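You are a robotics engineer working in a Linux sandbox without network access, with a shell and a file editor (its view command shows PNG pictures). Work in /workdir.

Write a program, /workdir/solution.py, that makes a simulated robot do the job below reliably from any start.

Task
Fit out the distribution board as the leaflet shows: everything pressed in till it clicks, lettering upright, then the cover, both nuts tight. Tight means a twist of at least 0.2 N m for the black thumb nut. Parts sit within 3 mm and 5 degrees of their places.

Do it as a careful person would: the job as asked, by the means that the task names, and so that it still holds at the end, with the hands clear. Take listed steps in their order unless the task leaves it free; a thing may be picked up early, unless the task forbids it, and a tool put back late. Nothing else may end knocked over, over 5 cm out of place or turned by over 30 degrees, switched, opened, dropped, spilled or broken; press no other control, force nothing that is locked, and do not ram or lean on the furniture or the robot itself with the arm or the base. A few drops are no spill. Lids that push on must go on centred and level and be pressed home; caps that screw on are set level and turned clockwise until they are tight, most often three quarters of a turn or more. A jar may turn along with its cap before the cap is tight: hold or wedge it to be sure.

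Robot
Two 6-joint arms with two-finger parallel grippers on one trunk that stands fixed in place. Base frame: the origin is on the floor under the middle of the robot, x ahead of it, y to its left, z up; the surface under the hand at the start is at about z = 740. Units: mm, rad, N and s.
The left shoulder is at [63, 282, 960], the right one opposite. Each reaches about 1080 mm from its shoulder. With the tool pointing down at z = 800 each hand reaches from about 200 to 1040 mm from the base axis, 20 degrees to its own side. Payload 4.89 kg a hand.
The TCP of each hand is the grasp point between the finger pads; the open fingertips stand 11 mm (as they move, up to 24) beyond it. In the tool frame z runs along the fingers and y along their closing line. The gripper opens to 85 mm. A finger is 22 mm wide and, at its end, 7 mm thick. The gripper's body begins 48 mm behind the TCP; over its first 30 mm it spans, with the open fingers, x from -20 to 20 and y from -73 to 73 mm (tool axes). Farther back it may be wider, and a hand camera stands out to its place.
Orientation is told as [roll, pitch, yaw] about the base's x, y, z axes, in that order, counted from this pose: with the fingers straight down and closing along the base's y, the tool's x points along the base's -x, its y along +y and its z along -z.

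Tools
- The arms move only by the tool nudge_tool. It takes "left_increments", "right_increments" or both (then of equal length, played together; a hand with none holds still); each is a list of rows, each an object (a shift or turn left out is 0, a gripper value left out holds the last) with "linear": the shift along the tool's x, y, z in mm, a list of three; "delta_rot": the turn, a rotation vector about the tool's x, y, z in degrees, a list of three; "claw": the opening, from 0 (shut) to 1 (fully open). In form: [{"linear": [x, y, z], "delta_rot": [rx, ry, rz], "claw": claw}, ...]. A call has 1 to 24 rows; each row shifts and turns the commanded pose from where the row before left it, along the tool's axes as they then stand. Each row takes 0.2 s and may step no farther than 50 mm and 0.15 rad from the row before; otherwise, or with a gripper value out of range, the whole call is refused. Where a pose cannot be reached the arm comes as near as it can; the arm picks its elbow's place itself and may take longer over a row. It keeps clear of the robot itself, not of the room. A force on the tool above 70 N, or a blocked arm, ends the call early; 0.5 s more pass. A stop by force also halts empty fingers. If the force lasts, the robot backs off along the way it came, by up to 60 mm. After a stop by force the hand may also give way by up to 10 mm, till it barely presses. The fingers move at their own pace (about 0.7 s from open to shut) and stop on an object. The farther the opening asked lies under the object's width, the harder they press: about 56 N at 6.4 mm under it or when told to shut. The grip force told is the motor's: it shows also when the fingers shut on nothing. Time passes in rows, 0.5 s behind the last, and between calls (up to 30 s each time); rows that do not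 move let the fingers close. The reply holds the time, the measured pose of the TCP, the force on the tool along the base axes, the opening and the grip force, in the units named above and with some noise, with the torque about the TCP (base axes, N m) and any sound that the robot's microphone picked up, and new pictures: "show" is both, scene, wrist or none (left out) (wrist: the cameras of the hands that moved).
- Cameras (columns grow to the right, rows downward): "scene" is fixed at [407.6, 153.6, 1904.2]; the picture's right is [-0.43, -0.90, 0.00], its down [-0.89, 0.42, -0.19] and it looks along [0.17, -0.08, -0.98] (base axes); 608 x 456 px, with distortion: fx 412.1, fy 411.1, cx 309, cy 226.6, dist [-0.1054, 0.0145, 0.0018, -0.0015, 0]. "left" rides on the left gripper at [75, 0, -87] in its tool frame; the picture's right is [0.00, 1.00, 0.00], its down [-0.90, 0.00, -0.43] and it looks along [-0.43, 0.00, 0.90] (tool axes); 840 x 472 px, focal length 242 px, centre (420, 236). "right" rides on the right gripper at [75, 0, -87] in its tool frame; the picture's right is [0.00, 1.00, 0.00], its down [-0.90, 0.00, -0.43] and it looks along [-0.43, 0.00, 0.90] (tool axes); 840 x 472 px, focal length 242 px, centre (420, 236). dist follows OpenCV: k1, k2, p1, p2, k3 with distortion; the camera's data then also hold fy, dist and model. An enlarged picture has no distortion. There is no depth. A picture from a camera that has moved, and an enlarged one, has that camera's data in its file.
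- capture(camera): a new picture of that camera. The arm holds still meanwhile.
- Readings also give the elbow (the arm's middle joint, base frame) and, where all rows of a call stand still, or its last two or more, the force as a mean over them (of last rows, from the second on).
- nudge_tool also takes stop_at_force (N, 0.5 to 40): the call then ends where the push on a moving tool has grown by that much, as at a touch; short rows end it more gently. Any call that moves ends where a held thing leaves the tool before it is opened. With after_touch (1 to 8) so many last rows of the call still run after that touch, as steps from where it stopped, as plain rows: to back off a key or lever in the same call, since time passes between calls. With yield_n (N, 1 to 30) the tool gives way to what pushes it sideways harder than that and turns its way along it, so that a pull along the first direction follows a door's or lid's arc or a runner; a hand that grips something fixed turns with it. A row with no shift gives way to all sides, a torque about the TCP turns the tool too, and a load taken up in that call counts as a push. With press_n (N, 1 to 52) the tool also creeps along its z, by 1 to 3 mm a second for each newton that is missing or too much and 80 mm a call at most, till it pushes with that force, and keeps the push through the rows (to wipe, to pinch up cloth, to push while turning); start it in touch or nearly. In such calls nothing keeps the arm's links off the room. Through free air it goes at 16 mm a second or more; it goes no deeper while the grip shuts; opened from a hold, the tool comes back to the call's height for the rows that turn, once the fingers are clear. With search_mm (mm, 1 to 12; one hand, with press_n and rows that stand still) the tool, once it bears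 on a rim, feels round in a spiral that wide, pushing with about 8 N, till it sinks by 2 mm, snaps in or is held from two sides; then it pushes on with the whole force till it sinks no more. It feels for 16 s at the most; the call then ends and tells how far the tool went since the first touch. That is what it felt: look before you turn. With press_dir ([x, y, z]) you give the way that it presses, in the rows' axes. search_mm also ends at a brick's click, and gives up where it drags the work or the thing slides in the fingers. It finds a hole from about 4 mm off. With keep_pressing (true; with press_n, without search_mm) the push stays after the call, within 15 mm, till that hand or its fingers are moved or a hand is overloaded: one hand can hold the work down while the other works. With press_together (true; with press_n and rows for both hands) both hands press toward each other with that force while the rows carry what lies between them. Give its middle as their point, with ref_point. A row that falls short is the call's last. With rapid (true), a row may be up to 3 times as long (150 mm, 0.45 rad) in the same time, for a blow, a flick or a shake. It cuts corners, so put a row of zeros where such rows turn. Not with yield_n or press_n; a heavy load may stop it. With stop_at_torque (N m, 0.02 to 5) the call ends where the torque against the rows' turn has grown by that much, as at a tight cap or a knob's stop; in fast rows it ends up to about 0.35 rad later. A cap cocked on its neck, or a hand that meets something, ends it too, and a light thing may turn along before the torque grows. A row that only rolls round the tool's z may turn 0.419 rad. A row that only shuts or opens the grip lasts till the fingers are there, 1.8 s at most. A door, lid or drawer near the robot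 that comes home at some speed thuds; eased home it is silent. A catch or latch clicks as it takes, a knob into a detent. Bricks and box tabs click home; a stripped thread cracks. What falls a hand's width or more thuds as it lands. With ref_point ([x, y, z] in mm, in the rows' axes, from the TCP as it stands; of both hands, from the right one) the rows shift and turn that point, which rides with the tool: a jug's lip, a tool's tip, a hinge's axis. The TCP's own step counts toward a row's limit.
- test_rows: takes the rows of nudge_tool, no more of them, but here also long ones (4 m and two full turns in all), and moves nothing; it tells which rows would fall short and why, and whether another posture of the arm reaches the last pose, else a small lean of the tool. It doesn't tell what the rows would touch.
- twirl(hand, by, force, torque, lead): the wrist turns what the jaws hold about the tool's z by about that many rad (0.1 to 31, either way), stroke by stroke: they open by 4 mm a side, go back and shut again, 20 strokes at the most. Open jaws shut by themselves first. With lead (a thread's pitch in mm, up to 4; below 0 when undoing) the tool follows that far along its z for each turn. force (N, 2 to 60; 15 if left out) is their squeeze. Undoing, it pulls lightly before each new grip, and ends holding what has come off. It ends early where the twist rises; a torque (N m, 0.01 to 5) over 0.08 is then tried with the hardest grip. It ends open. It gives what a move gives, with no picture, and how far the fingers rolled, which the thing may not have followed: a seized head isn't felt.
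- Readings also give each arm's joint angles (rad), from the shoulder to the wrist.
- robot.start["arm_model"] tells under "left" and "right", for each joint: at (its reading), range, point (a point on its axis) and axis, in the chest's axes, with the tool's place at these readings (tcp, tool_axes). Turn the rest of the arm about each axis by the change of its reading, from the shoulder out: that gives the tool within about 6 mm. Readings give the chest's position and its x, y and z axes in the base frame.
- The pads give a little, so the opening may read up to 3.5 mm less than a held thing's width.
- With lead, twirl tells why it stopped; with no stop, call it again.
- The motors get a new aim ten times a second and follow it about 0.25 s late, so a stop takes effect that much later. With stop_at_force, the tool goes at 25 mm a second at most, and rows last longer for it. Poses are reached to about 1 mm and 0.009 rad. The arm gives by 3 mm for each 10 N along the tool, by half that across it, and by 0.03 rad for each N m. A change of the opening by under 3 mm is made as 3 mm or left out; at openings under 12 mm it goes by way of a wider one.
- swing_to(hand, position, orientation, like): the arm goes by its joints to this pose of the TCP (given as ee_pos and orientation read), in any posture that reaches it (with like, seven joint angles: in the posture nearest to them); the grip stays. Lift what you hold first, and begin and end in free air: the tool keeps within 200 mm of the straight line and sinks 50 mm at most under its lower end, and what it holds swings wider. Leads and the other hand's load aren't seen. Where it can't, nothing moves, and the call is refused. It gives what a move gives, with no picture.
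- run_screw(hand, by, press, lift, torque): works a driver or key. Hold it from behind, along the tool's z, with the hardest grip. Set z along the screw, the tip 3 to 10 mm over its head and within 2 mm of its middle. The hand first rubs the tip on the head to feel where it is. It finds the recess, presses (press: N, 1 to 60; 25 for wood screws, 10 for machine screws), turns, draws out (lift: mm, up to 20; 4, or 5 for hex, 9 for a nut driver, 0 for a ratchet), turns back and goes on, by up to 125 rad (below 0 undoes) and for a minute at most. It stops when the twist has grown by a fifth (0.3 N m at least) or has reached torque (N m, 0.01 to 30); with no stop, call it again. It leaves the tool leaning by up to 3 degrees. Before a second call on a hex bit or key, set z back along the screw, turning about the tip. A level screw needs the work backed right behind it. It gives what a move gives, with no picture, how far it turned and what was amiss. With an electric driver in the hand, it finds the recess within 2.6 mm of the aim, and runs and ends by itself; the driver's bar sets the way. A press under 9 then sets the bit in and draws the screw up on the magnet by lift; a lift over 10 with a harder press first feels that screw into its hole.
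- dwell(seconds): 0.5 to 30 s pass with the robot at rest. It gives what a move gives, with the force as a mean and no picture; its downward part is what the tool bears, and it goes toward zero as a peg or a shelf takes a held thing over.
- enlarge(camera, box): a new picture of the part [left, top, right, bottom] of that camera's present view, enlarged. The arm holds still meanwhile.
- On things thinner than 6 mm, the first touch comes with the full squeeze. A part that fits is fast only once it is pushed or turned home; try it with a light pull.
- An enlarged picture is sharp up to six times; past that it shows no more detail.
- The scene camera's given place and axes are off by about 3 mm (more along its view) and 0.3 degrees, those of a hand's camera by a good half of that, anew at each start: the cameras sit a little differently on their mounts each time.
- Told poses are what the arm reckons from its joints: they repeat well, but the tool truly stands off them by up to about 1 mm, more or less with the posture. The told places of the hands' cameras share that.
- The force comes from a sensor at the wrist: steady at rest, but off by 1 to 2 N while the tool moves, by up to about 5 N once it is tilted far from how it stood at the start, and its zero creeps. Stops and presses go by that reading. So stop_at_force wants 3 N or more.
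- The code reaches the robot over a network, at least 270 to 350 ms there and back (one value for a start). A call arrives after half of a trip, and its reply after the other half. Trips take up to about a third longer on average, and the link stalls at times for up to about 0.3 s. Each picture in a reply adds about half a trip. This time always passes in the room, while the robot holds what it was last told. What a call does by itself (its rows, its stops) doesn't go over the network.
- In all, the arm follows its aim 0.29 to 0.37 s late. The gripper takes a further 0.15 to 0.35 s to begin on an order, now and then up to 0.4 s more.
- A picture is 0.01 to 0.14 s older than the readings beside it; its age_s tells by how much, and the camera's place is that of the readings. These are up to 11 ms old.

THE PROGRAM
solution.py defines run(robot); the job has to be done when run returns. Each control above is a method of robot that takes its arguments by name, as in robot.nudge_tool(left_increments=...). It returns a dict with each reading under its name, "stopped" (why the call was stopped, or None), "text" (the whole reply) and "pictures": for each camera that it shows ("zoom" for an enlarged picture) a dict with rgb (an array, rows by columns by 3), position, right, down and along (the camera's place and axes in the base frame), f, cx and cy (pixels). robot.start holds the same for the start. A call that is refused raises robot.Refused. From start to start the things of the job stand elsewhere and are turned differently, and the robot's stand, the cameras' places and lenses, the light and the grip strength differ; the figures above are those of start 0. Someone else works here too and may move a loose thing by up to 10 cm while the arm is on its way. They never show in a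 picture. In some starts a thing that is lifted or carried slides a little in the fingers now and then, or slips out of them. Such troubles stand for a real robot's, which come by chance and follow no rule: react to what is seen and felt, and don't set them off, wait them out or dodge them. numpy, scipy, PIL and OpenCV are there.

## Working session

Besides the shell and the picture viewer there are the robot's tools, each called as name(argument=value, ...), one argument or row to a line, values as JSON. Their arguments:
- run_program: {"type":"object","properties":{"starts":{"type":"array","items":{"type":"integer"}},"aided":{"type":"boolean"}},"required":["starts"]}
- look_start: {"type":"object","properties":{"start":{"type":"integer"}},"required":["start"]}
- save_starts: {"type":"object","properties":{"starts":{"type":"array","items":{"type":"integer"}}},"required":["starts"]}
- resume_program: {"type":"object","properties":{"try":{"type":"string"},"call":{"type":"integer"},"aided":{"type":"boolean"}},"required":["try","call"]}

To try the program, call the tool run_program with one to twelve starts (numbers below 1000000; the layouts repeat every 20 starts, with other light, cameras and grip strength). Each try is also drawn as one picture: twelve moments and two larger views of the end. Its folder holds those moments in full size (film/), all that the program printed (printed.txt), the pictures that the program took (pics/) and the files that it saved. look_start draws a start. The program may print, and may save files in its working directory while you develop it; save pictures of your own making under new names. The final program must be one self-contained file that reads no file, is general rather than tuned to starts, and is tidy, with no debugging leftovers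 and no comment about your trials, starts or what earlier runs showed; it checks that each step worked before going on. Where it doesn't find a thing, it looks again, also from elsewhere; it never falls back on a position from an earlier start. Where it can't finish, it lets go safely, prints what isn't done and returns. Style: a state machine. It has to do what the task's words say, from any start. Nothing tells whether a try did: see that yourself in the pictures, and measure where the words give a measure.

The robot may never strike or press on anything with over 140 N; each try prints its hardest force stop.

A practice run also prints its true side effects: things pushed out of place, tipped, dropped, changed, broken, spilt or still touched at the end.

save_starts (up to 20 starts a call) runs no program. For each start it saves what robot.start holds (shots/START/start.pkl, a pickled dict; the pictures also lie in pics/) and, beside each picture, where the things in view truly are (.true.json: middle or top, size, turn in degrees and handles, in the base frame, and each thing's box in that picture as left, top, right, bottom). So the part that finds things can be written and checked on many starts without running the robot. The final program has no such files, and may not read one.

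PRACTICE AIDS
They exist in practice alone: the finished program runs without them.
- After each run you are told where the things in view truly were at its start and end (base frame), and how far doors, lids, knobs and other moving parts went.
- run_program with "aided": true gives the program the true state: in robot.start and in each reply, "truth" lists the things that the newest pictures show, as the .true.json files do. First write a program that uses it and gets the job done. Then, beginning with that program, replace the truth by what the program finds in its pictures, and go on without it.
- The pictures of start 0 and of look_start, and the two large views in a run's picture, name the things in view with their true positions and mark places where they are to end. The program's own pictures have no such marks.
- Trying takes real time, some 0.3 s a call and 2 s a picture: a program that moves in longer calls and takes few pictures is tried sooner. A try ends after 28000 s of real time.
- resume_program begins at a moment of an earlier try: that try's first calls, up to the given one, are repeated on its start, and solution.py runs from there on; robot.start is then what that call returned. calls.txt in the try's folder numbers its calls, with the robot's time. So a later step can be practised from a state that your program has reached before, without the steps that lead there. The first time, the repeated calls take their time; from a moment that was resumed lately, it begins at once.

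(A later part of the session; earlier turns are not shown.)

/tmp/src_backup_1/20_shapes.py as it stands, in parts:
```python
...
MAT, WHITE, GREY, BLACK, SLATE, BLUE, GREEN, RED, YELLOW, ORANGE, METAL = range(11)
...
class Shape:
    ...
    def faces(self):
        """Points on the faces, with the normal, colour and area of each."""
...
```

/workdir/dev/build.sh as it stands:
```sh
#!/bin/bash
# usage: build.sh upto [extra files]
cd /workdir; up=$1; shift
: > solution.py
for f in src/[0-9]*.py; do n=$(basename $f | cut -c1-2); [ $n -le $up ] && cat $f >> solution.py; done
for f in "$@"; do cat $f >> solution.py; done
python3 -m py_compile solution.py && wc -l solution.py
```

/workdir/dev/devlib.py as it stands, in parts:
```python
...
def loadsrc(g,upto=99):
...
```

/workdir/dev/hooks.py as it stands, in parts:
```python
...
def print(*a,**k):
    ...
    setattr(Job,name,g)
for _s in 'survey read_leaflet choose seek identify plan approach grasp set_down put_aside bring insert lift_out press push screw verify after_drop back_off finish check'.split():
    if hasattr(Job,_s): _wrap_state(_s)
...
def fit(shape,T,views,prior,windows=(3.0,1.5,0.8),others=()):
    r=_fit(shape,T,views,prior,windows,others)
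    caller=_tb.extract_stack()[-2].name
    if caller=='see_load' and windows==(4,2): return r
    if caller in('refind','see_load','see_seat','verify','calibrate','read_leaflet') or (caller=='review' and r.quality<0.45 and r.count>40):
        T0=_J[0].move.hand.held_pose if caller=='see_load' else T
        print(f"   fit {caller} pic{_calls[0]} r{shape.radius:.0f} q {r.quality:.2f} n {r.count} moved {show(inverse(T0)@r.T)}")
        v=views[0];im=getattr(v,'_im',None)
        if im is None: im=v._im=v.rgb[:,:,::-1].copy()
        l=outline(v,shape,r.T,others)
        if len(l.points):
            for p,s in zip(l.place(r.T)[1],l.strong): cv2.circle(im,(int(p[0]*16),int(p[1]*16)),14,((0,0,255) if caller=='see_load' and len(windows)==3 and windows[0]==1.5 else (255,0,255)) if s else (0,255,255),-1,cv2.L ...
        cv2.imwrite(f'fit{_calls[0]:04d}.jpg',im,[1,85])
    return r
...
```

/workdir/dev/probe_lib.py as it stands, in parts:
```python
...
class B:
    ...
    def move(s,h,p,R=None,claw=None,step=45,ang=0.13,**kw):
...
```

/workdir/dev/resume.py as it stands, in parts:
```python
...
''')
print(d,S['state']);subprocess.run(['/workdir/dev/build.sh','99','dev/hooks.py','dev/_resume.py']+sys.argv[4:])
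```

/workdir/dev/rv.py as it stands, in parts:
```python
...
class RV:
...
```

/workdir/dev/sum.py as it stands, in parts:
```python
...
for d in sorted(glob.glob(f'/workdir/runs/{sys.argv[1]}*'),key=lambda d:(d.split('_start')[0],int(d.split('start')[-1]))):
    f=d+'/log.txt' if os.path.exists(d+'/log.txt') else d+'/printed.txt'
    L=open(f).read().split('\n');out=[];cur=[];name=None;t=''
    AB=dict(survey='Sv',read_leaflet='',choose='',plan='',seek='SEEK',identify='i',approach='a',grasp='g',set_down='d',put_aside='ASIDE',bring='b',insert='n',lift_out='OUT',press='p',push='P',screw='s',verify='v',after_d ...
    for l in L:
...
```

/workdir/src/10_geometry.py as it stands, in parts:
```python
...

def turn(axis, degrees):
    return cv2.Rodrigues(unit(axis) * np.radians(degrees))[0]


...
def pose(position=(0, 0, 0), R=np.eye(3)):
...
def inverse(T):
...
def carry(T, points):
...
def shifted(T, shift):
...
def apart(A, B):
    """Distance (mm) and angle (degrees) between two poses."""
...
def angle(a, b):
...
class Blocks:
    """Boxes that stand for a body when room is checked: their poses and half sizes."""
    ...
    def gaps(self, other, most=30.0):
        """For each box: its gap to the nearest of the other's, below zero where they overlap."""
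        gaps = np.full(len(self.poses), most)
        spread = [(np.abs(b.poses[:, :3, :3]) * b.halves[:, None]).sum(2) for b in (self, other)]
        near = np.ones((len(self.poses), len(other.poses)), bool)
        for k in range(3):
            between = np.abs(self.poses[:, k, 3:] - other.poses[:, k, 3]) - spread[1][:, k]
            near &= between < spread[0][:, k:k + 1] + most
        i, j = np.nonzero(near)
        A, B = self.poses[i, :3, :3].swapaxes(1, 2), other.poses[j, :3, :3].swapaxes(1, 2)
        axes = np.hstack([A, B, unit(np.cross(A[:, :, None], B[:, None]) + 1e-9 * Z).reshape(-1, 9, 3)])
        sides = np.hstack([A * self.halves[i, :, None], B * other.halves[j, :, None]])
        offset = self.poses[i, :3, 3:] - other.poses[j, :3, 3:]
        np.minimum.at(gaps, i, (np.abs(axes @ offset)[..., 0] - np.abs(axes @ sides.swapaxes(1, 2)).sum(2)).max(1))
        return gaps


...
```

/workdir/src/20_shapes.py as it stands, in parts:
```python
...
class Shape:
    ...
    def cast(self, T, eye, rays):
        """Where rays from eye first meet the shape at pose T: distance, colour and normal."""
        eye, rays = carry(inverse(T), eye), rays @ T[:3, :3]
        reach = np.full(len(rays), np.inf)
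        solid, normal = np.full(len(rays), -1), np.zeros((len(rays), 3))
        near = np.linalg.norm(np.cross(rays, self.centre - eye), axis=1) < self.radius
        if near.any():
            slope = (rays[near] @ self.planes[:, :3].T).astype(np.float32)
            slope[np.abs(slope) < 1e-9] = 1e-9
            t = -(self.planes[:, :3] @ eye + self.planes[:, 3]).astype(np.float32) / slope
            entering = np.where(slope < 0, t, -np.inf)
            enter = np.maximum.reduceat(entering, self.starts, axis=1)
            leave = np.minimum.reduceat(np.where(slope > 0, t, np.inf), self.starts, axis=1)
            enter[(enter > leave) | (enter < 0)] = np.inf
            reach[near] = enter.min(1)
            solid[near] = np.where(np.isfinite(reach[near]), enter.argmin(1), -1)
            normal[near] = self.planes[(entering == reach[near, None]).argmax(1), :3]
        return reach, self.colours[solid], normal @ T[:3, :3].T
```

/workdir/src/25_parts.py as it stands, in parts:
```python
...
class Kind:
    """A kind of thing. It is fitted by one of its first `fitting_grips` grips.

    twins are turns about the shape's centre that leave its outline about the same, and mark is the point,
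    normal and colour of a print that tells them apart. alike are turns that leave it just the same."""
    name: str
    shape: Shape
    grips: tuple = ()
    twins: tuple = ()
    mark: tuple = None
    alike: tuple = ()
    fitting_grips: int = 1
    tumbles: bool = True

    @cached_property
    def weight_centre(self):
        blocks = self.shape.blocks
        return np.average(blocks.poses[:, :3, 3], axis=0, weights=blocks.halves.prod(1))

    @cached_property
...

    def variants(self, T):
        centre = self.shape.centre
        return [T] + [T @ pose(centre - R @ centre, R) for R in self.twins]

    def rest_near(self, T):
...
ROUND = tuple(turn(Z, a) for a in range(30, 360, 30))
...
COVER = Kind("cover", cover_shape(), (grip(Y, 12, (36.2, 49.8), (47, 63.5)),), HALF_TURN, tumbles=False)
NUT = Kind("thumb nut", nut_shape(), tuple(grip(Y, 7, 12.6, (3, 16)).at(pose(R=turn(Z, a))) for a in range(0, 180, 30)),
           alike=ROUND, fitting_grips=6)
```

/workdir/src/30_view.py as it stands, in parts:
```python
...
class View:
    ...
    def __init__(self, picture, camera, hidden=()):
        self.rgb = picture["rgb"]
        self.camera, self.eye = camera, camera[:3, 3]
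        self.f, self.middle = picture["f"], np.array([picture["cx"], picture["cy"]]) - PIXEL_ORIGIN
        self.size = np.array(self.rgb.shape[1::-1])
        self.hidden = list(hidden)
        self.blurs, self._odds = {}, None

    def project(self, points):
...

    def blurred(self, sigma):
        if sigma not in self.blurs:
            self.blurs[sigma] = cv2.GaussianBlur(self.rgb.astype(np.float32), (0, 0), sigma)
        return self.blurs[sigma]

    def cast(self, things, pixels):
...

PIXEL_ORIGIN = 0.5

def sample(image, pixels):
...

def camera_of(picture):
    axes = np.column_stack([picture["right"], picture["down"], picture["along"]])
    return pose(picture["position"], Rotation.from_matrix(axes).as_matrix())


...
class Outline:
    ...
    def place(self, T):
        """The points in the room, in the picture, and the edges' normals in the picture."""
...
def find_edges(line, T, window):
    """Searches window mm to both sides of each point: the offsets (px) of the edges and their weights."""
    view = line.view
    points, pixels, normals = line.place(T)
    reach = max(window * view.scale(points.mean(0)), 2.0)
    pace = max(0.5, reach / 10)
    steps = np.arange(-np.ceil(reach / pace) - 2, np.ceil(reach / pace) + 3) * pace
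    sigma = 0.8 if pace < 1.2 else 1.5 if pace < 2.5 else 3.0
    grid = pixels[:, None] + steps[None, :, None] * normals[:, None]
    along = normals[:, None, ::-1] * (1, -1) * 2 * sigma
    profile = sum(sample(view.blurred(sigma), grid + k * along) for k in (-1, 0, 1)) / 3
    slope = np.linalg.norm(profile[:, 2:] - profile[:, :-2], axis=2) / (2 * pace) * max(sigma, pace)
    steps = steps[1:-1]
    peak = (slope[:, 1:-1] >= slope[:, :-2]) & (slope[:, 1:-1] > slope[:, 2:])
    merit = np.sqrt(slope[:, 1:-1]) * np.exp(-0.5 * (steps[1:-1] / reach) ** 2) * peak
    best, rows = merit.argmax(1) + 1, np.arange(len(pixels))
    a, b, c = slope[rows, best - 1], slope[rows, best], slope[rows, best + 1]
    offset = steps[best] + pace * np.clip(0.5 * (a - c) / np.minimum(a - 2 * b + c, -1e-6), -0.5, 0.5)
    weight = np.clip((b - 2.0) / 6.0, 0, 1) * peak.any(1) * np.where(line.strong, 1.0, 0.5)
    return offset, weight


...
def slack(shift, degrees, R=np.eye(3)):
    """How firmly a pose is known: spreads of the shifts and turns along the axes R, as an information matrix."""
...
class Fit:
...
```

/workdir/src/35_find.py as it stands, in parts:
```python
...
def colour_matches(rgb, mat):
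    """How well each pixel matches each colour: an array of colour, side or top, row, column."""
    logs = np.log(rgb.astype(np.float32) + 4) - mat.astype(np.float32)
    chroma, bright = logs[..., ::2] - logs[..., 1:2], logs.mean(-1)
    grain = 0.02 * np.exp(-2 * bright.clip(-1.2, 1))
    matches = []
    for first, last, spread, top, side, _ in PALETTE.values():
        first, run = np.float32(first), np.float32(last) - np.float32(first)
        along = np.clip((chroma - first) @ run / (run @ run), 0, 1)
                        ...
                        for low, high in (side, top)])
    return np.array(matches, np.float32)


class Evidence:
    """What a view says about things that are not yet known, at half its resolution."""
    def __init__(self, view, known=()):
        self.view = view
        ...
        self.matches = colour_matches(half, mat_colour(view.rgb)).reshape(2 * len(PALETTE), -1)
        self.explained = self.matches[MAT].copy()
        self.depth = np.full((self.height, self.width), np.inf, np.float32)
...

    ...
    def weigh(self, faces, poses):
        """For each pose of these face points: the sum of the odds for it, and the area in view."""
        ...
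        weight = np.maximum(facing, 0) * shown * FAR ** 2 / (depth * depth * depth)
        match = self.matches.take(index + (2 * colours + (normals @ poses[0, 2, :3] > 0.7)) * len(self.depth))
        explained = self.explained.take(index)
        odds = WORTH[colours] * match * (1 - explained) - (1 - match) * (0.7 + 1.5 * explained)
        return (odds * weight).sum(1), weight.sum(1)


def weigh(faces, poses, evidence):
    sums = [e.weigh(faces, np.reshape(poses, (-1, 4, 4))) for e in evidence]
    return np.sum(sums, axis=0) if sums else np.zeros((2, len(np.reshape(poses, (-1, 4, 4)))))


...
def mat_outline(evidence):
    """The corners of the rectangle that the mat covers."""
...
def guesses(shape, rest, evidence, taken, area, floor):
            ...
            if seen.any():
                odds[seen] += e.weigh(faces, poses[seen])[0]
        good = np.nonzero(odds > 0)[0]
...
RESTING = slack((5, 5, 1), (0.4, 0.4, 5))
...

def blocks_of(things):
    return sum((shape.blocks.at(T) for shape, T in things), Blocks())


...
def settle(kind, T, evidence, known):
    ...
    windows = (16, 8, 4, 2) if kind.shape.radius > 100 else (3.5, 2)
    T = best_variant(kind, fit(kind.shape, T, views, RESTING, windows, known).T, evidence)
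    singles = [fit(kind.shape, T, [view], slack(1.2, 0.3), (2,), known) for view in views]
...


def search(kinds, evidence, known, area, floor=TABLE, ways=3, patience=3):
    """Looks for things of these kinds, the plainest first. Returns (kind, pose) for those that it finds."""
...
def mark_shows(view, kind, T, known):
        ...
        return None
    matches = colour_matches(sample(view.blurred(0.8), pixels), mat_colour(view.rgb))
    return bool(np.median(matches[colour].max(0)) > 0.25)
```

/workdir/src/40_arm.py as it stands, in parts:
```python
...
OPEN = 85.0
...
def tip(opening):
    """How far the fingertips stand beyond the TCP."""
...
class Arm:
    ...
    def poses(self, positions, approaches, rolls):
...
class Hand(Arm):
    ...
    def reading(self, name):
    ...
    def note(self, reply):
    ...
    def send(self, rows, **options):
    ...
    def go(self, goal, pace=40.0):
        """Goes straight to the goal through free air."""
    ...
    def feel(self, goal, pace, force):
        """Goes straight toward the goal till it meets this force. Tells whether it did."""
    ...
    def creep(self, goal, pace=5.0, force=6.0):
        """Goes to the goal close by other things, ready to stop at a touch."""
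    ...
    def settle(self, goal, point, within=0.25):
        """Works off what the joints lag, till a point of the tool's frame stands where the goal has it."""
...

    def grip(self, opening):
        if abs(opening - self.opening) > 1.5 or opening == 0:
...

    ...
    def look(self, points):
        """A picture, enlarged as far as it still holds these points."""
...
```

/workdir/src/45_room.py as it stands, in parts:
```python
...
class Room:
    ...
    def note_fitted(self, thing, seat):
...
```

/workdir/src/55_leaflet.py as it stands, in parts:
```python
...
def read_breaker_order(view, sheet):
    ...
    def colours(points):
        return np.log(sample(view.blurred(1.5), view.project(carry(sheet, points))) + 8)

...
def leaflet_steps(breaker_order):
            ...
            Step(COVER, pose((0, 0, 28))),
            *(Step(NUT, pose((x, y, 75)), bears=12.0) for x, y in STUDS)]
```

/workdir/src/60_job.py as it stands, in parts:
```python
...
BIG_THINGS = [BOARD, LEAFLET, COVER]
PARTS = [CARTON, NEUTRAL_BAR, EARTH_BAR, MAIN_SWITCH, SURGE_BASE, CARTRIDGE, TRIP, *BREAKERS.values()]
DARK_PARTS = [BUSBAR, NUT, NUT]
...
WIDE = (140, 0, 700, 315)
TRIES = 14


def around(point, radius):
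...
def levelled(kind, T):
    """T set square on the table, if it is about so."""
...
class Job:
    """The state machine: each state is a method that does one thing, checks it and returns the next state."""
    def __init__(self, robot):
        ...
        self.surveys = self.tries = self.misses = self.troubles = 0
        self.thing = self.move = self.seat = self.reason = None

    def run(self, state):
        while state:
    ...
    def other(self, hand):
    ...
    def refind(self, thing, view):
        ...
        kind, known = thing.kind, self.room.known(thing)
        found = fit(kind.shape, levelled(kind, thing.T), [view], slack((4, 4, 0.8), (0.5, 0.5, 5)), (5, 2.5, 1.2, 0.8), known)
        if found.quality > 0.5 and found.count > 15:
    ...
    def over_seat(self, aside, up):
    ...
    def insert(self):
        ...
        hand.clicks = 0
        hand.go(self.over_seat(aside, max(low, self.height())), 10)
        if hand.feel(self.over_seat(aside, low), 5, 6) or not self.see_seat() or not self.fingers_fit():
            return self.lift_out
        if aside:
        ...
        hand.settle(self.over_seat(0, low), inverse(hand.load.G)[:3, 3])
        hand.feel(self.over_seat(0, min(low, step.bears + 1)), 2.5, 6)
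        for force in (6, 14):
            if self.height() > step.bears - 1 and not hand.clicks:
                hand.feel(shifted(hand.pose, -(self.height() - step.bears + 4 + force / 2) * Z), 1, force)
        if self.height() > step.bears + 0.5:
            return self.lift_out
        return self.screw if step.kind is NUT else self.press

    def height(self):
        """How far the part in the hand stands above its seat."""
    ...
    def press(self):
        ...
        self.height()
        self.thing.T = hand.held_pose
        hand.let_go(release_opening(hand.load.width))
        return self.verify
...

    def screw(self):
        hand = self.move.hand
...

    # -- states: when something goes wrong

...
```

View /workdir/pics/a.jpg

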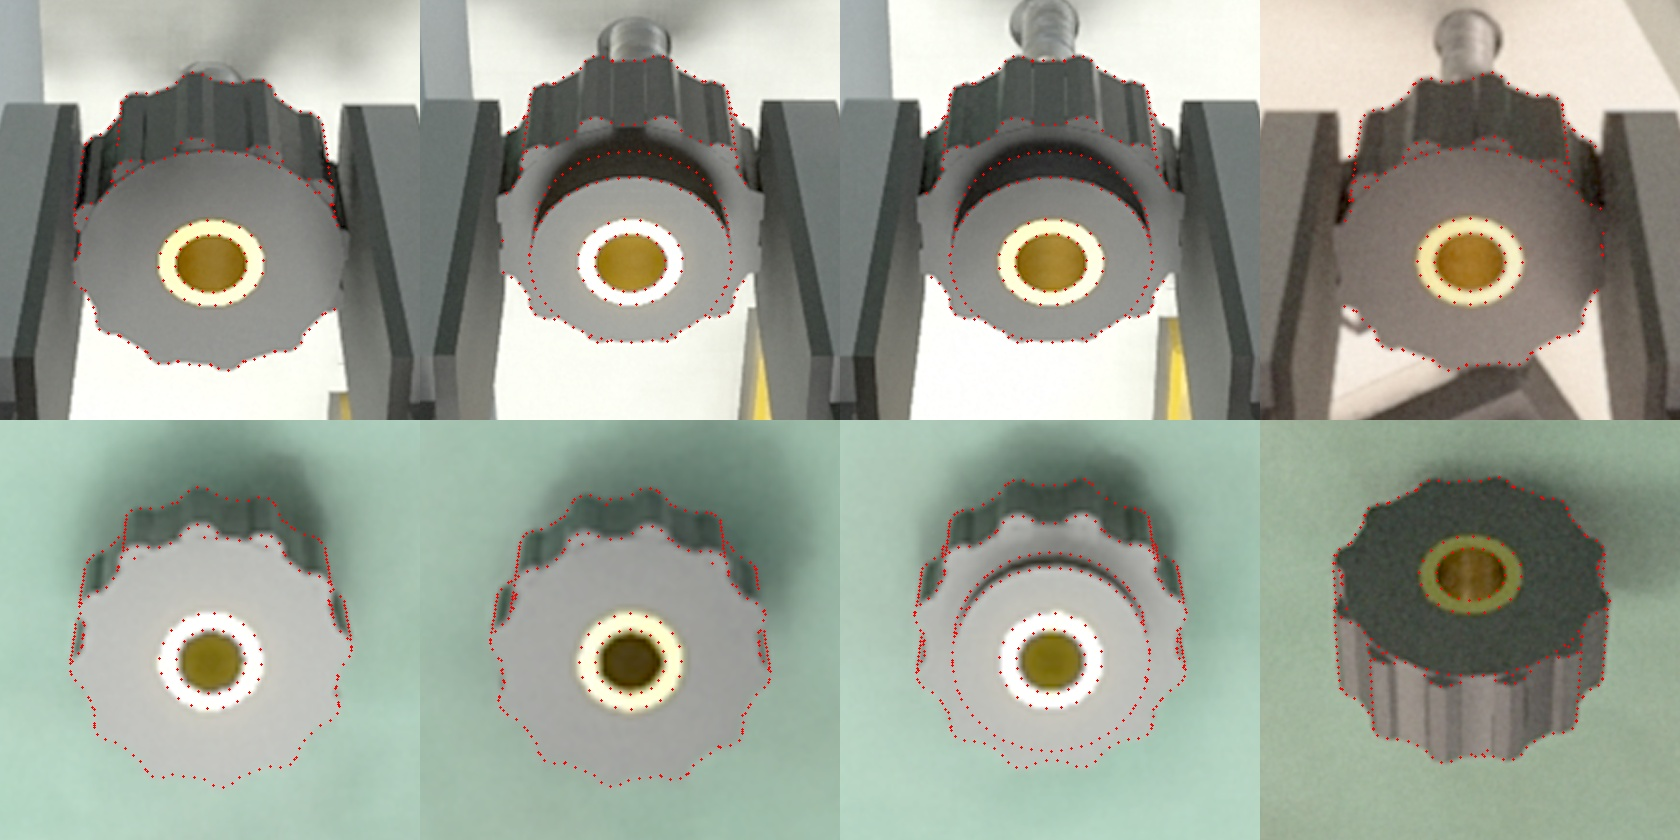

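```bash
cd /workdir; show(){ grep -n "" runs/011_start$1/log.txt | awk -v c="$2" -F: '{a[NR]=$0} /== back_off/&&$0~"call="c" "{n=NR} END{for(i=n-9;i<=n+12;i++)print a[i]}' | cut -d: -f2- | grep -v "== choose\|== plan" | cut -c1-220; echo; }; show 6 32; show 11 298; show 12 204; show 13 35; grep -B8 -A6 "== seek.*call=67" runs/011_start13/log.txt | cut -c1-200;  grep -B8 -A6 "== seek.*call=346" runs/011_start5/log.txt | cut -c1-200
```

```text
    ['green breaker', 'red breaker', 'blue breaker', 'yellow breaker']
   move neutral bar at [874. 234. 748.] left w70/84 tilt 20>20 twist 0 cost 18.4 tip [-0.   0.9 13. ] to [500. 470.]
== approach [neutral bar] t=34 call=24 real=220
   fit refind pic27 r38 q 1.00 n 225 moved [-0.02 -0.71 -0.22] rot [0.11 0.13 0.02]
== grasp [neutral bar] t=69 call=27 real=227
   gripped 0.0 40.5 [-1.3  0.   8.4]
!! EXC Blocked  ['grasp:1782']
== back_off [neutral bar] t=83 call=32 real=236
== seek [neutral bar] t=87 call=34 real=239
    [('neutral bar', [787, 215, 748], -0.0)] LOST []
   move neutral bar at [787. 215. 748.] left w70/84 tilt 0>0 twist 0 cost 16.5 tip [-0.   5.   9.5] to [478. 473.]
== approach [neutral bar] t=92 call=38 real=247
   fit refind pic40 r38 q 0.94 n 201 moved [-0.1   0.04  0.05] rot [0.15 0.22 0.03]
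== grasp [neutral bar] t=98 call=40 real=251
   gripped 70.1 52.7 [ 0.  -0.4  0.1]
== set_down [neutral bar] t=116 call=49 real=263
   fit see_load pic53 r38 q 0.89 n 108 moved [0.07 0.1  0.04] rot [0.01 0.12 0.1 ]

   fit verify pic293 r33 q 0.92 n 123 moved [ 1.7  -0.19  0.14] rot [-0.28 -1.41 -0.12]
   move earth leakage trip at [700. 408. 758.] left w45/59 tilt 0>0 twist 0 cost 8.1 tip [-9.5  0.  58. ] to [556. 515.]
== approach [earth leakage trip] t=560 call=293 real=623
   fit refind pic295 r57 q 0.98 n 336 moved [-0.48 -0.22  0.4 ] rot [-0.05  0.13 -0.11]
== grasp [earth leakage trip] t=566 call=295 real=628
   > 298 left [679.4 401.7 794.1] F [-1.1 -0.4  2.5] M [ 0.02 -0.04  0.06] w 59.2 ['stopped in row 7 (left hand): touch']
!! EXC Blocked  ['grasp:1778']
== back_off [earth leakage trip] t=574 call=298 real=633
== seek [earth leakage trip] t=577 call=299 real=635
    [('earth leakage trip', [633, 458, 758], 0.0)] LOST []
   move earth leakage trip at [633. 458. 758.] left w45/59 tilt 40>50 twist 0 cost 3.2 tip [-5.8  0.  54.1] to [565. 480.]
== approach [earth leakage trip] t=583 call=304 real=642
   fit refind pic306 r57 q 0.95 n 327 moved [-0.86  0.45 -0.4 ] rot [ 0.3  -0.05 -0.03]
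== grasp [earth leakage trip] t=588 call=306 real=646
   gripped 45.1 45.4 [-2.8 -0.5  0.3]
== set_down [earth leakage trip] t=603 call=312 real=656
   fit see_load pic314 r57 q 0.96 n 90 moved [ 0.13 -0.14 -0.67] rot [-0.02  0.03 -0.06]

   fit verify pic200 r47 q 0.97 n 178 moved [-0.04 -0.1   0.34] rot [-0.02  0.05  0.11]
   move main switch at [670. 227. 758.] left w45/59 tilt 50>40 twist 0 cost 4.7 tip [-6.5 -0.  51.9] to [485. 480.]
== approach [main switch] t=390 call=200 real=489
   fit refind pic202 r57 q 0.96 n 351 moved [ 0.47  0.6  -1.23] rot [-0.2  -0.45  0.04]
== grasp [main switch] t=394 call=202 real=493
   > 204 left [723.8 268.3 796.4] F [-0.7 -1.1  2.6] M [ 0.13 -0.23 -0.06] w 59.2 ['stopped in row 12 (left hand): touch']
!! EXC Blocked  ['grasp:1775', 'creep:1093']
== back_off [main switch] t=400 call=204 real=496
== seek [main switch] t=402 call=205 real=498
    [('main switch', [721, 264, 758], -0.0)] LOST []
   move main switch at [721. 264. 758.] left w45/59 tilt 40>50 twist 0 cost 4.8 tip [-5.8 -0.  54.1] to [485. 480.]
== approach [main switch] t=411 call=210 real=505
   fit refind pic212 r57 q 0.97 n 337 moved [-0.02  0.87 -0.13] rot [-0.02 -0.16  0.03]
== grasp [main switch] t=416 call=212 real=509
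   gripped 45.2 51.7 [ 0.  -0.3  2.4]
== set_down [main switch] t=436 call=222 real=522
   fit see_load pic227 r57 q 0.87 n 230 moved [-0.3  -0.79 -0.89] rot [-0.55  0.08  0.03]

   move neutral bar at [903. 239. 748.] left w70/85 tilt 40>40 twist -24 cost 13.2 tip [ 0.  -1.7  8.1] to [397. 487.]
== approach [neutral bar] t=35 call=26 real=229
   fit refind pic29 r38 q 0.89 n 209 moved [-0.04  0.41 -0.14] rot [ 0.2  -0.05 -0.08]
== grasp [neutral bar] t=71 call=29 real=237
   > 34 left [889.1 246.8 766.1] F [-0.4  0.5  2.2] M [-0.03  0.14  0.03] w 18.3 ['stopped in row 1 (left hand): the held thing left the tool; the commanded pose is now the measured one']
   gripped 18.3 58.5 [-0.4  0.5  2.2]
!! EXC Blocked  ['grasp:1782']
== back_off [neutral bar] t=86 call=35 real=247
== seek [neutral bar] t=88 call=36 real=248
    [('neutral bar', [936, 222, 748], -0.0)] LOST []
   move neutral bar at [936. 222. 748.] left w70/85 tilt 10>10 twist 24 cost 9.9 tip [-0.   3.4  8.9] to [375. 490.]
== approach [neutral bar] t=98 call=40 real=259
   fit refind pic45 r38 q 0.85 n 246 moved [-0.46 -0.02 -0.69] rot [-0.12  0.73 -0.02]
== grasp [neutral bar] t=113 call=45 real=268
   gripped 72.2 58.3 [-1.5 -0.4  3.4]
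== set_down [neutral bar] t=130 call=54 real=281
   fit see_load pic58 r38 q 0.23 n 235 moved [0.35 0.41 0.41] rot [-0.    0.01 -0.01]

   fit see_load pic58 r38 q 0.28 n 269 moved [-0.29 10.97 -5.51] rot [23.61  0.25 -0.45]
   > 61 left [382.9 481.9 760.8] F [-0.3 -0.2  0.3] M [-0.03 -0.07 -0.01] w 72.2 ['stopped in row 7 (left hand): touch']
== choose [neutral bar] t=154 call=64 real=302
== plan [neutral bar] t=154 call=64 real=302
   move neutral bar at [385. 480. 748.] left w70/84 tilt 50>40 twist 0 cost 12.8 tip [ 0.  -3.7  9.3] to [385.  20.]
== approach [neutral bar] t=154 call=64 real=303
   fit refind pic67 r38 q 0.37 n 263 moved [-1.29  0.07 -2.2 ] rot [-0.03  4.06 -0.08]
== choose [neutral bar] t=162 call=67 real=310
== seek [neutral bar] t=162 call=67 real=310
    [('neutral bar', [384, 480, 748], 0.0)] LOST []
== choose [neutral bar] t=170 call=71 real=316
== plan [neutral bar] t=170 call=71 real=316
   move neutral bar at [384. 480. 748.] left w70/84 tilt 50>40 twist 0 cost 13.2 tip [-0.   3.7  9.3] to [385.  20.]
== approach [neutral bar] t=170 call=71 real=318
   fit refind pic73 r38 q 0.84 n 263 moved [-0.59  0.49  0.3 ] rot [ 0.13 -0.06  0.03]
   fit see_load pic338 r57 q 0.47 n 101 moved [12.28  6.25 -0.31] rot [-0.3  -0.22 11.46]
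   > 340 left [545.5 460.5 774.1] F [-0.5  0.9 -1.2] M [-0.17  0.01 -0.08] w 44.5 ['stopped in row 9 (left hand): touch']
== choose [earth leakage trip] t=686 call=343 real=753
== plan [earth leakage trip] t=686 call=343 real=753
   move earth leakage trip at [585. 480. 765.] left w45/59 tilt 50>40 twist 0 cost 3.3 tip [-6.5 -0.  51.9] to [585. 480.]
== approach [earth leakage trip] t=686 call=343 real=753
   fit refind pic346 r57 q 0.28 n 346 moved [ 0.36 -1.5   0.89] rot [ 3.05  0.06 -0.02]
== choose [earth leakage trip] t=692 call=346 real=758
== seek [earth leakage trip] t=692 call=346 real=758
    [('earth leakage trip', [594, 483, 758], -0.0)] LOST []
== choose [earth leakage trip] t=700 call=350 real=764
== plan [earth leakage trip] t=700 call=350 real=764
   move earth leakage trip at [594. 483. 758.] left w45/59 tilt 50>40 twist 0 cost 3.3 tip [-6.5 -0.  51.9] to [585. 480.]
== approach [earth leakage trip] t=700 call=350 real=764
   fit refind pic352 r57 q 0.94 n 348 moved [ 0.98 -0.05  0.99] rot [ 0.12 -0.28  0.04]
```

```bash
cd /workdir; for f in runs/009_start0/printed.txt runs/009_start0/log.txt runs/010_*/log.txt runs/011_*/log.txt; do [ -f $f ] && grep -H -B4 -A5 "EXC Dropped" $f | grep -v "== choose" | sed 's/^runs\///; s/\/log.txt//; s/\/printed.txt//' | cut -c1-210; done | head -70; echo; for f in runs/010_*/log.txt runs/011_*/log.txt; do echo $f $(grep "fit see_load" $f | awk '{q=$6; s=$0; sub(/.*moved \[/,"",s); sub(/\].*/,"",s); n=split(s,a," "); d=sqrt(a[1]^2+a[2]^2+a[3]^2); if(d>3 && q>0.7) printf "%s:%s:%.1f ",$3,$4,d}'); done
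```

```text
009_start0-   height [ 0.47  0.1  14.21] rot [0.1  0.   0.02] F [-0.8 -0.7 -1. ]
009_start0-== put_aside [surge cartridge] t=883 call=465 real=675
009_start0-== set_down [surge cartridge] t=883 call=465 real=675
009_start0-   > left [625.9 234.4 907.4] F [-0.2 -0.5  0. ] M [0.08 0.   0.02] w 0.0 ['heard: thud', 'stopped in row 6 (left hand): the held thing left the tool; the commanded pose is now the measured one']
009_start0:!! EXC Dropped  ['set_down:1787', 'travel:1565', 'go:1071', 'follow:1064', 'send:1057', '_note2:1974', 'note:1053']
009_start0-== after_drop [surge cartridge] t=885 call=466 real=676
009_start0-== seek [surge cartridge] t=886 call=467 real=677
009_start0-   fit review pic470 r55 q 0.15 n 239 moved [ 1.06 -0.13 -0.08] rot [-0.19  0.19  0.52] sd [0.55 0.55 2.06]
009_start0-   fit review pic470 r55 q 0.13 n 148 moved [ 0.06 -2.41 -0.65] rot [-0.22  0.01  0.46] sd [0.59 0.53 2.02]
--
009_start0-   height [ 0.05  0.08 14.01] rot [ 0.09  0.06 -0.28] F [-0.5 -1.2  1.1]
009_start0-== put_aside [surge cartridge] t=1455 call=800 real=1153
009_start0-== set_down [surge cartridge] t=1455 call=800 real=1153
009_start0-   > left [749.8 234.4 894.2] F [-0.2  0.3 -0.3] M [-0.05 -0.05  0.03] w 0.0 ['heard: thud', 'stopped in row 9 (left hand): the held thing left the tool; the commanded pose is now the measured one']
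009_start0:!! EXC Dropped  ['set_down:1787', 'travel:1565', 'go:1071', 'follow:1064', 'send:1057', '_note2:1974', 'note:1053']
009_start0-== after_drop [surge cartridge] t=1458 call=801 real=1156
009_start0-== seek [surge cartridge] t=1460 call=802 real=1157
009_start0-    [] LOST []
011_start12-   fit refind pic351 r57 q 0.98 n 329 moved [-0.07  0.26  0.11] rot [-0.05 -0.03  0.04]
011_start12-== grasp [earth leakage trip] t=681 call=351 real=725
011_start12-   gripped 45.2 49.8 [-1.1 -0.2  0.6]
011_start12-   > 361 left [785.1 412.5 828.6] F [-1.9  0.3  0.8] M [ 0.06 -0.22  0.17] w 0.0 ['stopped in row 3 (left hand): the held thing left the tool; the commanded pose is now the measured one']
011_start12:!! EXC Dropped  ['grasp:1787', 'go:1080', 'follow:1073', 'send:1066', '_note2:2040', 'note:1062']
011_start12-== after_drop [earth leakage trip] t=700 call=361 real=737
011_start12-== seek [earth leakage trip] t=701 call=362 real=738
011_start12-    [('earth leakage trip', [786, 376, 758], -0.0)] LOST []
011_start9-   fit refind pic680 r15 q 0.55 n 147 moved [ 0.19 -0.4   0.07] rot [ 0.04  0.01 -0.03]
011_start9-== grasp [thumb nut] t=1525 call=680 real=1438
011_start9-   gripped 26.0 54.3 [-0.4 -2.4  0.6]
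011_start9-   > 688 right [ 639.2 -136.9  877.1] F [0.1 0.1 0.1] M [0.01 0.   0.04] w 0.0 ['stopped in row 3 (right hand): the held thing left the tool; the commanded pose is now the measured one']
011_start9:!! EXC Dropped  ['grasp:1786', 'go:1080', 'follow:1073', 'send:1066', '_note2:2040', 'note:1062']
011_start9-== after_drop [thumb nut] t=1542 call=688 real=1449
011_start9-== seek [thumb nut] t=1544 call=689 real=1450
011_start9-    [('thumb nut', None, '')] LOST ['thumb nut']

runs/010_*/log.txt
runs/011_start10/log.txt
runs/011_start11/log.txt pic577:r15:4.4
runs/011_start12/log.txt pic246:r57:7.5 pic400:r57:7.4 pic594:r151:7.1
runs/011_start13/log.txt
runs/011_start14/log.txt
runs/011_start3/log.txt
runs/011_start4/log.txt
runs/011_start5/log.txt pic762:r15:5.2 pic804:r15:4.3 pic849:r15:3.5 pic855:r15:3.5
runs/011_start6/log.txt pic217:r47:6.7 pic355:r57:7.0 pic485:r55:15.1 pic554:r151:6.6 pic589:r15:3.4 pic592:r15:3.8
runs/011_start7/log.txt
runs/011_start8/log.txt pic575:r15:5.3
runs/011_start9/log.txtgrep: runs/010_*/log.txt: No such file or directory
```

```bash
cd /workdir; grep -B3 -A5 "EXC Dropped" runs/010_start0/printed.txt | grep -v "== choose" | cut -c1-200; grep -h -B2 -A2 "see_load pic\(485\|554\) " runs/011_start6/log.txt | cut -c1-200;  for s in 3 4 5 6 7 8 9 10 11 12 13; do grep "fit see_load" runs/011_start$s/log.txt | awk '{k=$3; q[k]=($6>q[k]?$6:q[k]); r[k]=$4} END{for(k in q) if(q[k]<0.72 && r[k]!="r15") printf "%s:%s:%s ",k,r[k],q[k]; print ""}' | sed "s/^/$s /"; done
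```

```text
   gripped 44.8 55.5 [-1.2 -0.1  1.5]
== set_down [main switch] t=429 call=225 real=346
   > 226 left [737.6 269.1 848.1] F [-1.1 -0.4  1.4] M [ 0.22 -0.07  0.11] w 34.4 ['stopped in row 1 (left hand): the held thing left the tool; the commanded pose is now the measured one']
!! EXC Dropped  ['set_down:1812', 'travel:1588', 'go:1080', 'follow:1073', 'send:1066', '_note2:2036', 'note:1062']
== after_drop [main switch] t=431 call=226 real=347
== seek [main switch] t=432 call=227 real=348
    [('main switch', [743, 247, 758], -0.0)] LOST []
--
== grasp [comb busbar] t=1082 call=569 real=839
   gripped 36.0 55.2 [ 0.1 -0.6  0.4]
   > 575 right [ 925.4 -342.   827.9] F [-0.3 -0.2 -0.2] M [ 0.02 -0.04 -0.04] w 24.8 ['stopped in row 3 (right hand): the held thing left the tool; the commanded pose is now the measured one']
!! EXC Dropped  ['grasp:1787', 'go:1080', 'follow:1073', 'send:1066', '_note2:2036', 'note:1062']
== after_drop [comb busbar] t=1098 call=575 real=848
== seek [comb busbar] t=1099 call=576 real=850
    [('comb busbar', [945, -359, 750], 1.0)] LOST []
   gripped 45.1 51.6 [-0.5  1.   1.5]
== bring [yellow breaker] t=981 call=481 real=986
   fit see_load pic485 r55 q 0.20 n 194 moved [ 0.69  0.04 -0.23] rot [ 0.   -0.05  0.01]
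   fit see_load pic485 r55 q 0.83 n 201 moved [  0.94   0.08 -15.09] rot [ 0.08 -0.23 -0.04]
   fit see_seat pic485 r177 q 0.81 n 534 moved [0.12 0.17 0.09] rot [0.01 0.02 0.03]
== insert [yellow breaker] t=986 call=485 real=993
--
   gripped 13.9 52.4 [0.9 0.4 0.3]
== bring [cover] t=1117 call=550 real=1087
   fit see_load pic554 r151 q 0.41 n 198 moved [ 0.26 -1.77 -0.78] rot [-0.12 -0.01  0.02]
   fit see_load pic554 r151 q 0.92 n 296 moved [ 0.48  0.63 -6.6 ] rot [ 0.53 -0.16  0.03]
   fit see_seat pic554 r177 q 0.88 n 299 moved [ 0.48 -0.6  -0.44] rot [-0.07 -0.03 -0.17]
== insert [cover] t=1124 call=554 real=1097
3 
4 
5 pic338:r57:0.47 
6 
7 
8 
9 
10 
11 
12 
13 pic58:r38:0.28 
```

```bash
cd /workdir; python3 - <<'E'
def sub(p,a,b,n=1):
    s=open(p).read(); assert s.count(a)>=1,(p,a); assert n==0 or s.count(a)==n,(p,a,s.count(a)); open(p,'w').write(s.replace(a,b))
# memory
sub('src/20_shapes.py','''        near = np.linalg.norm(np.cross(rays, self.centre - eye), axis=1) < self.radius
        if near.any():
''','''        close = np.nonzero(np.linalg.norm(np.cross(rays, self.centre - eye), axis=1) < self.radius)[0]
        for near in batches(close, 4000):
''')
sub('src/10_geometry.py','''def turn(axis''','''def batches(items, size):
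    return [items[first:first + size] for first in range(0, len(items), size)]


def turn(axis''')
sub('src/30_view.py','''            self.blurs[sigma] = cv2.GaussianBlur(self.rgb.astype(np.float32), (0, 0), sigma)
        return self.blurs[sigma]
''','''            self.blurs[sigma] = cv2.GaussianBlur(self.rgb.astype(np.uint16) * 256, (0, 0), sigma)
        flat = pixels.reshape(len(pixels), -1, 2).astype(np.float32)
        colours = cv2.remap(self.blurs[sigma], flat, None, cv2.INTER_LINEAR, borderMode=cv2.BORDER_REPLICATE)
        return colours.reshape(*pixels.shape[:-1], 3) / np.float32(256)
''')
sub('src/30_view.py','''    def blurred(self, sigma):
''','''    def sample(self, pixels, sigma):
        """The colours at these pixels, blurred by sigma."""
''')
sub('src/30_view.py','self.blurs, self._odds = {}, None','self.blurs = {}')
s=open('src/30_view.py').read();a=s.index('PIXEL_ORIGIN = 0.5');b=s.index('def camera_of');open('src/30_view.py','w').write((s[:a]+s[b:]).replace('- PIXEL_ORIGIN','- 0.5'))
sub('src/30_view.py','sample(view.blurred(sigma), grid + k * along)','view.sample(grid + k * along, sigma)')
sub('src/35_find.py','sample(view.blurred(0.8), pixels)','view.sample(pixels, 0.8)')
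sub('src/55_leaflet.py','sample(view.blurred(1.5), view.project(carry(sheet, points)))','view.sample(view.project(carry(sheet, points)), 1.5)')
sub('src/35_find.py','return np.array(matches, np.float32)','return np.array(matches, np.float16)')
sub('src/35_find.py','self.explained = self.matches[MAT].copy()','self.explained = self.matches[MAT].astype(np.float32)')
sub('src/35_find.py','''        match = self.matches.take(index + (2 * colours + (normals @ poses[0, 2, :3] > 0.7)) * len(self.depth))
        explained = self.explained.take(index)
''','''        layers = 2 * colours + (poses[:, 2, :3] @ normals.T > 0.7)
        match, explained = self.matches.take(index + layers * len(self.depth)).astype(np.float32), self.explained.take(index)
''')
sub('src/35_find.py','''    sums = [e.weigh(faces, np.reshape(poses, (-1, 4, 4))) for e in evidence]
    return np.sum(sums, axis=0) if sums else np.zeros((2, len(np.reshape(poses, (-1, 4, 4)))))
''','''    """For each pose: the odds for it and its area in view, summed over the views."""
    return np.hstack([sum((np.array(e.weigh(faces, some)) for e in evidence), np.zeros((2, len(some))))
                      for some in batches(np.reshape(poses, (-1, 4, 4)), 100000 // len(faces[0]))])
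''')
sub('src/35_find.py','odds[seen] += e.weigh(faces, poses[seen])[0]','odds[seen] += weigh(faces, poses[seen], [e])[0]')
sub('src/10_geometry.py','''        gaps = np.full(len(self.poses), most)
        spread''','''        size = 1 + 20000 // (len(other.poses) + 1)
        if len(self.poses) > size:
            return np.hstack([Blocks(*some).gaps(other, most)
                              for some in zip(batches(self.poses, size), batches(self.halves, size))])
        gaps = np.full(len(self.poses), most)
        spread''')
# nut
sub('src/25_parts.py','''    normal and colour of a print that tells them apart. alike are turns that leave it just the same."""''','''    normal and colour of a print that tells them apart. guises are turns that only its edges tell apart,
    and alike are turns that leave it just the same."""''')
sub('src/25_parts.py','''    alike: tuple = ()
''','''    guises: tuple = ()
    alike: tuple = ()
''')
sub('src/25_parts.py','''    def variants(self, T):
        centre = self.shape.centre
        return [T] + [T @ pose(centre - R @ centre, R) for R in self.twins]
''','''    def variants(self, T, turns=None):
        centre = self.shape.centre
        return [T] + [T @ pose(centre - R @ centre, R) for R in (self.twins if turns is None else turns)]
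''')
sub('src/25_parts.py','''           alike=ROUND, fitting_grips=6)''','''           guises=tuple(turn(X, a) @ turn(Z, b) for a in (0, 180) for b in (0, 10, -10))[1:], alike=ROUND, fitting_grips=6)''')
sub('src/25_parts.py','grip(Y, 7, 12.6, (3, 16))','grip(Y, 7, 12.7, (4, 16))')
sub('src/35_find.py','''def blocks_of(things):''','''def refit(kind, T, *how):
    """The best fit from T and from the guises that are easily taken for it."""
    return max((fit(kind.shape, V, *how) for V in kind.variants(T, kind.guises)), key=Fit.support)


def blocks_of(things):''')
sub('src/35_find.py','fit(kind.shape, T, views, RESTING, windows, known).T','refit(kind, T, views, RESTING, windows, known).T')
sub('src/60_job.py','found = fit(kind.shape, levelled(kind, thing.T), [view]','found = refit(kind, levelled(kind, thing.T), [view]')
sub('src/60_job.py','''        self.height()
        self.thing.T = hand.held_pose
''','''        self.thing.T = hand.held_pose
''')
sub('src/60_job.py','''        hand.feel(self.over_seat(0, min(low, step.bears + 1)), 2.5, 6)
''','''        if step.kind is NUT:
            return self.thread
        hand.feel(self.over_seat(0, min(low, step.bears + 1)), 2.5, 6)
''')
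sub('src/60_job.py','''        if self.height() > step.bears + 0.5:
            return self.lift_out
        return self.screw if step.kind is NUT else self.press
''','''        return self.lift_out if self.height() > step.bears + 0.5 else self.press
''')
s=open('src/60_job.py').read();a=s.index('    def screw(self)');b=s.index('    # -- states: when something')
s=s[:a]+'''    def thread(self):
        """Feels the nut onto its stud, round about if it comes down on the stud's end."""
        hand, bears = self.move.hand, self.steps[0].bears
        hand.feel(self.over_seat(0, 4.5), 1, 4)
        if self.height() > bears:
            hand.send([{}] * 24, press_n=8, search_mm=3)
            hand.send([{}] * 5, press_n=1)
        return self.screw if self.height() < bears else self.lift_out

    def screw(self):
        """Runs the nut down its stud till the wrist feels the twist that is asked for."""
        hand, stopped = self.move.hand, None
        hand.load = None
        for _ in range(4):
            stopped = stopped or hand.twirl(25, NUT_TWIST, NUT_PITCH)
        self.tight = "torque" in (stopped or "")
        self.thing.T = hand.pose @ inverse(self.move.G)
        return self.verify

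    def screw_on(self):
        """Takes hold again of a nut that is on its stud but not yet tight."""
        hand = self.move.hand
        self.misses += 1
        tool = pose(self.thing.T[:3, 3], (self.room.board @ self.seat)[:3, :3]) @ self.move.G
        hand.grip(self.move.opening)
        hand.go(tool @ pose(-30 * Z), 10)
        hand.settle(tool @ pose(-30 * Z), tip(self.move.width) * Z, 0.5)
        hand.creep(tool, 3)
        return self.screw

    def verify(self):
        """Draws the hand back and looks whether the part sits in its place."""
        hand, thing, room, step = self.move.hand, self.thing, self.room, self.steps[0]
        hand.go(hand.pose @ pose(-25 * Z), 6)
        hand.go(hand.pose @ pose(-50 * Z), 25)
        hand.grip(OPEN)
        shape, seat = thing.kind.shape, room.board @ self.seat
        view = hand.look(np.vstack([carry(seat, shape.points), around(seat[:3, 3], 60)]))
        board = fit(room.assembly, room.board, [view], slack(1.5, 0.3), (2, 1, 0.6), [(shape, seat)]).T
        seat = board @ self.seat
        found = max((refit(thing.kind, shifted(seat, up * Z), [view], slack(2, 2 + 6 * Z * (thing.kind is NUT)),
                           (3, 1.5, 0.8, 0.6), [(room.assembly, board)]) for up in (0, 5)), key=Fit.support)
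        *aside, up = (inverse(seat) @ found.T)[:3, 3]
        on_seat = found.quality > 0.5 and np.hypot(*aside) < 2.5 and angle(found.T[:3, 2], seat[:3, 2]) < 4
        if hand.clicks or on_seat and up < 2.5 and (thing.kind is COVER or thing.kind is NUT and self.tight):
            room.note_fitted(thing, self.seat)
            self.steps.pop(0)
            self.tries = 0
            return self.choose
        thing.T = found.T if found.quality > 0.5 else thing.T
        if self.misses < 3 and step.push_at:
            return self.push
        return self.screw_on if self.misses < 3 and on_seat and thing.kind is NUT else self.choose

'''+s[b:]
s=s.replace("TRIES = 14\n","TRIES = 14\nNUT_TWIST, NUT_PITCH = 0.4, 1.0\n").replace("        self.thing = self.move = self.seat = self.reason = None\n","        self.thing = self.move = self.seat = self.reason = None\n        self.tight = False\n")
open('src/60_job.py','w').write(s)
sub('src/55_leaflet.py','bears=12.0','bears=8.0')
sub('src/40_arm.py','''    def grip(self, opening):''','''    def twirl(self, by, torque, lead):
        """Turns what lies between the jaws. Returns why it stopped early, or None."""
        return self.note(self.robot.twirl(hand=self.side, by=by, force=20, torque=torque, lead=lead))["stopped"]

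    def grip(self, opening):''')
sub('dev/hooks.py',"push screw verify","push thread screw screw_on verify")
sub('dev/hooks.py',"""    caller=_tb.extract_stack()[-2].name
    if caller=='see_load' and windows==(4,2): return r
""","""    caller=_tb.extract_stack()[-2].name
    if caller=='see_load' and windows==(4,2): return r
    return _logfit(caller,r,shape,T,views,windows,others)
_refit=refit
def refit(kind,T,views,prior,windows,others):
    return _logfit([f.name for f in _tb.extract_stack()[:-1] if f.name[0]!='<'][-1],_refit(kind,T,views,prior,windows,others),kind.shape,T,views,windows,others)
def _logfit(caller,r,shape,T,views,windows,others):
""")
sub('dev/sum.py',"screw='s',","screw='s',thread='t',")
sub('dev/sum.py',"|sv|","|tsv|")
E
cd dev; cat > t.py <<'E'
import sys,resource,time
from rv import *
loadsrc(globals(),99)
r=RV(sys.argv[1])
views=[r.view(c) for c in r.calls[:11]]
views=[v for v in views if v.f<500]
def mem(): return resource.getrusage(resource.RUSAGE_SELF).ru_maxrss/1024
t0=time.time()
ev=[Evidence(v) for v in views]; mat=mat_outline(ev); print(mem())
found=search(BIG_THINGS,ev,[],mat); print([k.name for k,_ in found],mem(),time.time()-t0)
known=[(k.shape,T) for k,T in found]
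del ev
ev=[Evidence(v,known) for v in views]
for g in (PARTS,DARK_PARTS):
    f=search(g,ev,known,mat); known+=[(k.shape,T) for k,T in f]; print([(k.name,round(T[2,2])) for k,T in f],mem(),time.time()-t0)
E
export OMP_NUM_THREADS=1 OPENBLAS_NUM_THREADS=1; timeout 250 python3 t.py 011_start5 & timeout 250 python3 t.py 011_start7 > b.txt 2>&1; wait; cat b.txt; cat tfind.py
```

```text
166.69140625
['leaflet', 'board', 'cover'] 224.30859375 4.845083236694336
[('earth bar', 0), ('green breaker', 1), ('yellow breaker', 1), ('surge cartridge', 0), ('red breaker', 1), ('main switch', 0), ('neutral bar', 0), ('blue breaker', 1), ('surge base', 0), ('carton', 1), ('earth leakage trip', 0)] 226.203125 14.275916814804077
[('comb busbar', 1), ('thumb nut', 1), ('thumb nut', 1)] 226.203125 18.201295375823975
165.6953125
['leaflet', 'board', 'cover'] 223.765625 4.488801002502441
[('red breaker', 1), ('earth leakage trip', 1), ('green breaker', 1), ('neutral bar', 0), ('earth bar', 0), ('yellow breaker', 1), ('blue breaker', 1), ('surge cartridge', 0), ('carton', 1), ('main switch', 0), ('surge base', 0)] 223.765625 14.108867645263672
[('comb busbar', 1), ('thumb nut', 1), ('thumb nut', 1)] 223.765625 17.0167133808136
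from label import *
ALL=[[BOARD,LEAFLET,COVER],[CARTON,NEUTRAL_BAR,EARTH_BAR,MAIN_SWITCH,SURGE_BASE,CARTRIDGE,TRIP,*BREAKERS.values()],[BUSBAR,NUT,NUT]]
NAME={'cover':'board cover','thumb nut':'black thumb nut','leaflet':'board leaflet'}
if __name__=='__main__':
  out={}
  for i in [int(a) for a in sys.argv[1:]] or range(20):
    V=survey(i,range(9));t0=time.time();E=[Evidence(v) for v in V];known=[];res=[];A=mat_outline(E);ts=[time.time()-t0]
    for ks in ALL:
        f=search(ks,E,known,A);res+=f;known+=[(r[0].shape,r[1]) for r in f];ts.append(time.time()-t0)
    tr=truth(i);s=''
    for k,T in res:
        q=o=1
        c=[np.linalg.norm(carry(T,k.shape.centre)-t['centre']) for t in tr if t['name']==NAME.get(k.name,k.name)]
        if c and min(c)>(3 if k is not LEAFLET else 6) or q<0.6 or o<0.5: s+=f' [{k.name} {T[:2,3].round()} err {min(c) if c else -1:.1f} q {q:.2f} o {o:.2f}]'
    miss=[k.name for ks in ALL for k in set(ks) if ks.count(k)>[r[0] for r in res].count(k)]
    print(i,A.ravel().astype(int),np.round(ts,1),'MISS' if miss else '',miss,s,flush=True)
    out[i]=[(r[0].name,r[1]) for r in res]
    if len(sys.argv)==2: montage([draw(globals(),v,known) for v in V],2,'../pics/m.png',0.9)
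  [pickle.dump(v,open(f'../data/found{i}.pkl','wb')) for i,v in out.items()]
```

```bash
cd /workdir; cat > dev/x_nut.py <<'E'

_ls=leaflet_steps
def leaflet_steps(o): return _ls(o)[-3:]
_os=Job.over_seat;_rng=np.random.default_rng(int(_time.time()*1000)%10000);_off=[0*Z]
def _os2(self,aside,up):
    T=_os(self,aside,up)
    return shifted(T,_off[0]) if self.thing.kind is NUT else T
Job.over_seat=_os2
_br=Job.bring
def _br2(self):
    a=_rng.uniform(0,6.3);_off[0]=_rng.uniform(.8,2.2)*np.array([np.cos(a),np.sin(a),0]);print('   OFFSET',_off[0]);return _br(self)
Job.bring=_br2
_sc=Job.screw
def _sc2(self):
    r=_sc(self);h=self.move.hand
    if self.tight:
        h.grip(0);a=h.pose;m0=h.reading('ft_torque')
        for lim in(0.2,0.3):
            h.send([{'delta_rot':[0,0,1.0]}]*20,stop_at_torque=lim-abs(h.reading('ft_torque')[2]-m0[2]) if lim>0.2 else lim)
            print('   TIGHT test turned',apart(a,h.pose)[1].round(2),'Mz',h.reading('ft_torque')[2]-m0[2])
        h.grip(38)
    return r
Job.screw=_sc2
E
dev/build.sh 99 dev/hooks.py dev/x_nut.py
```

```text
2169 solution.py
```

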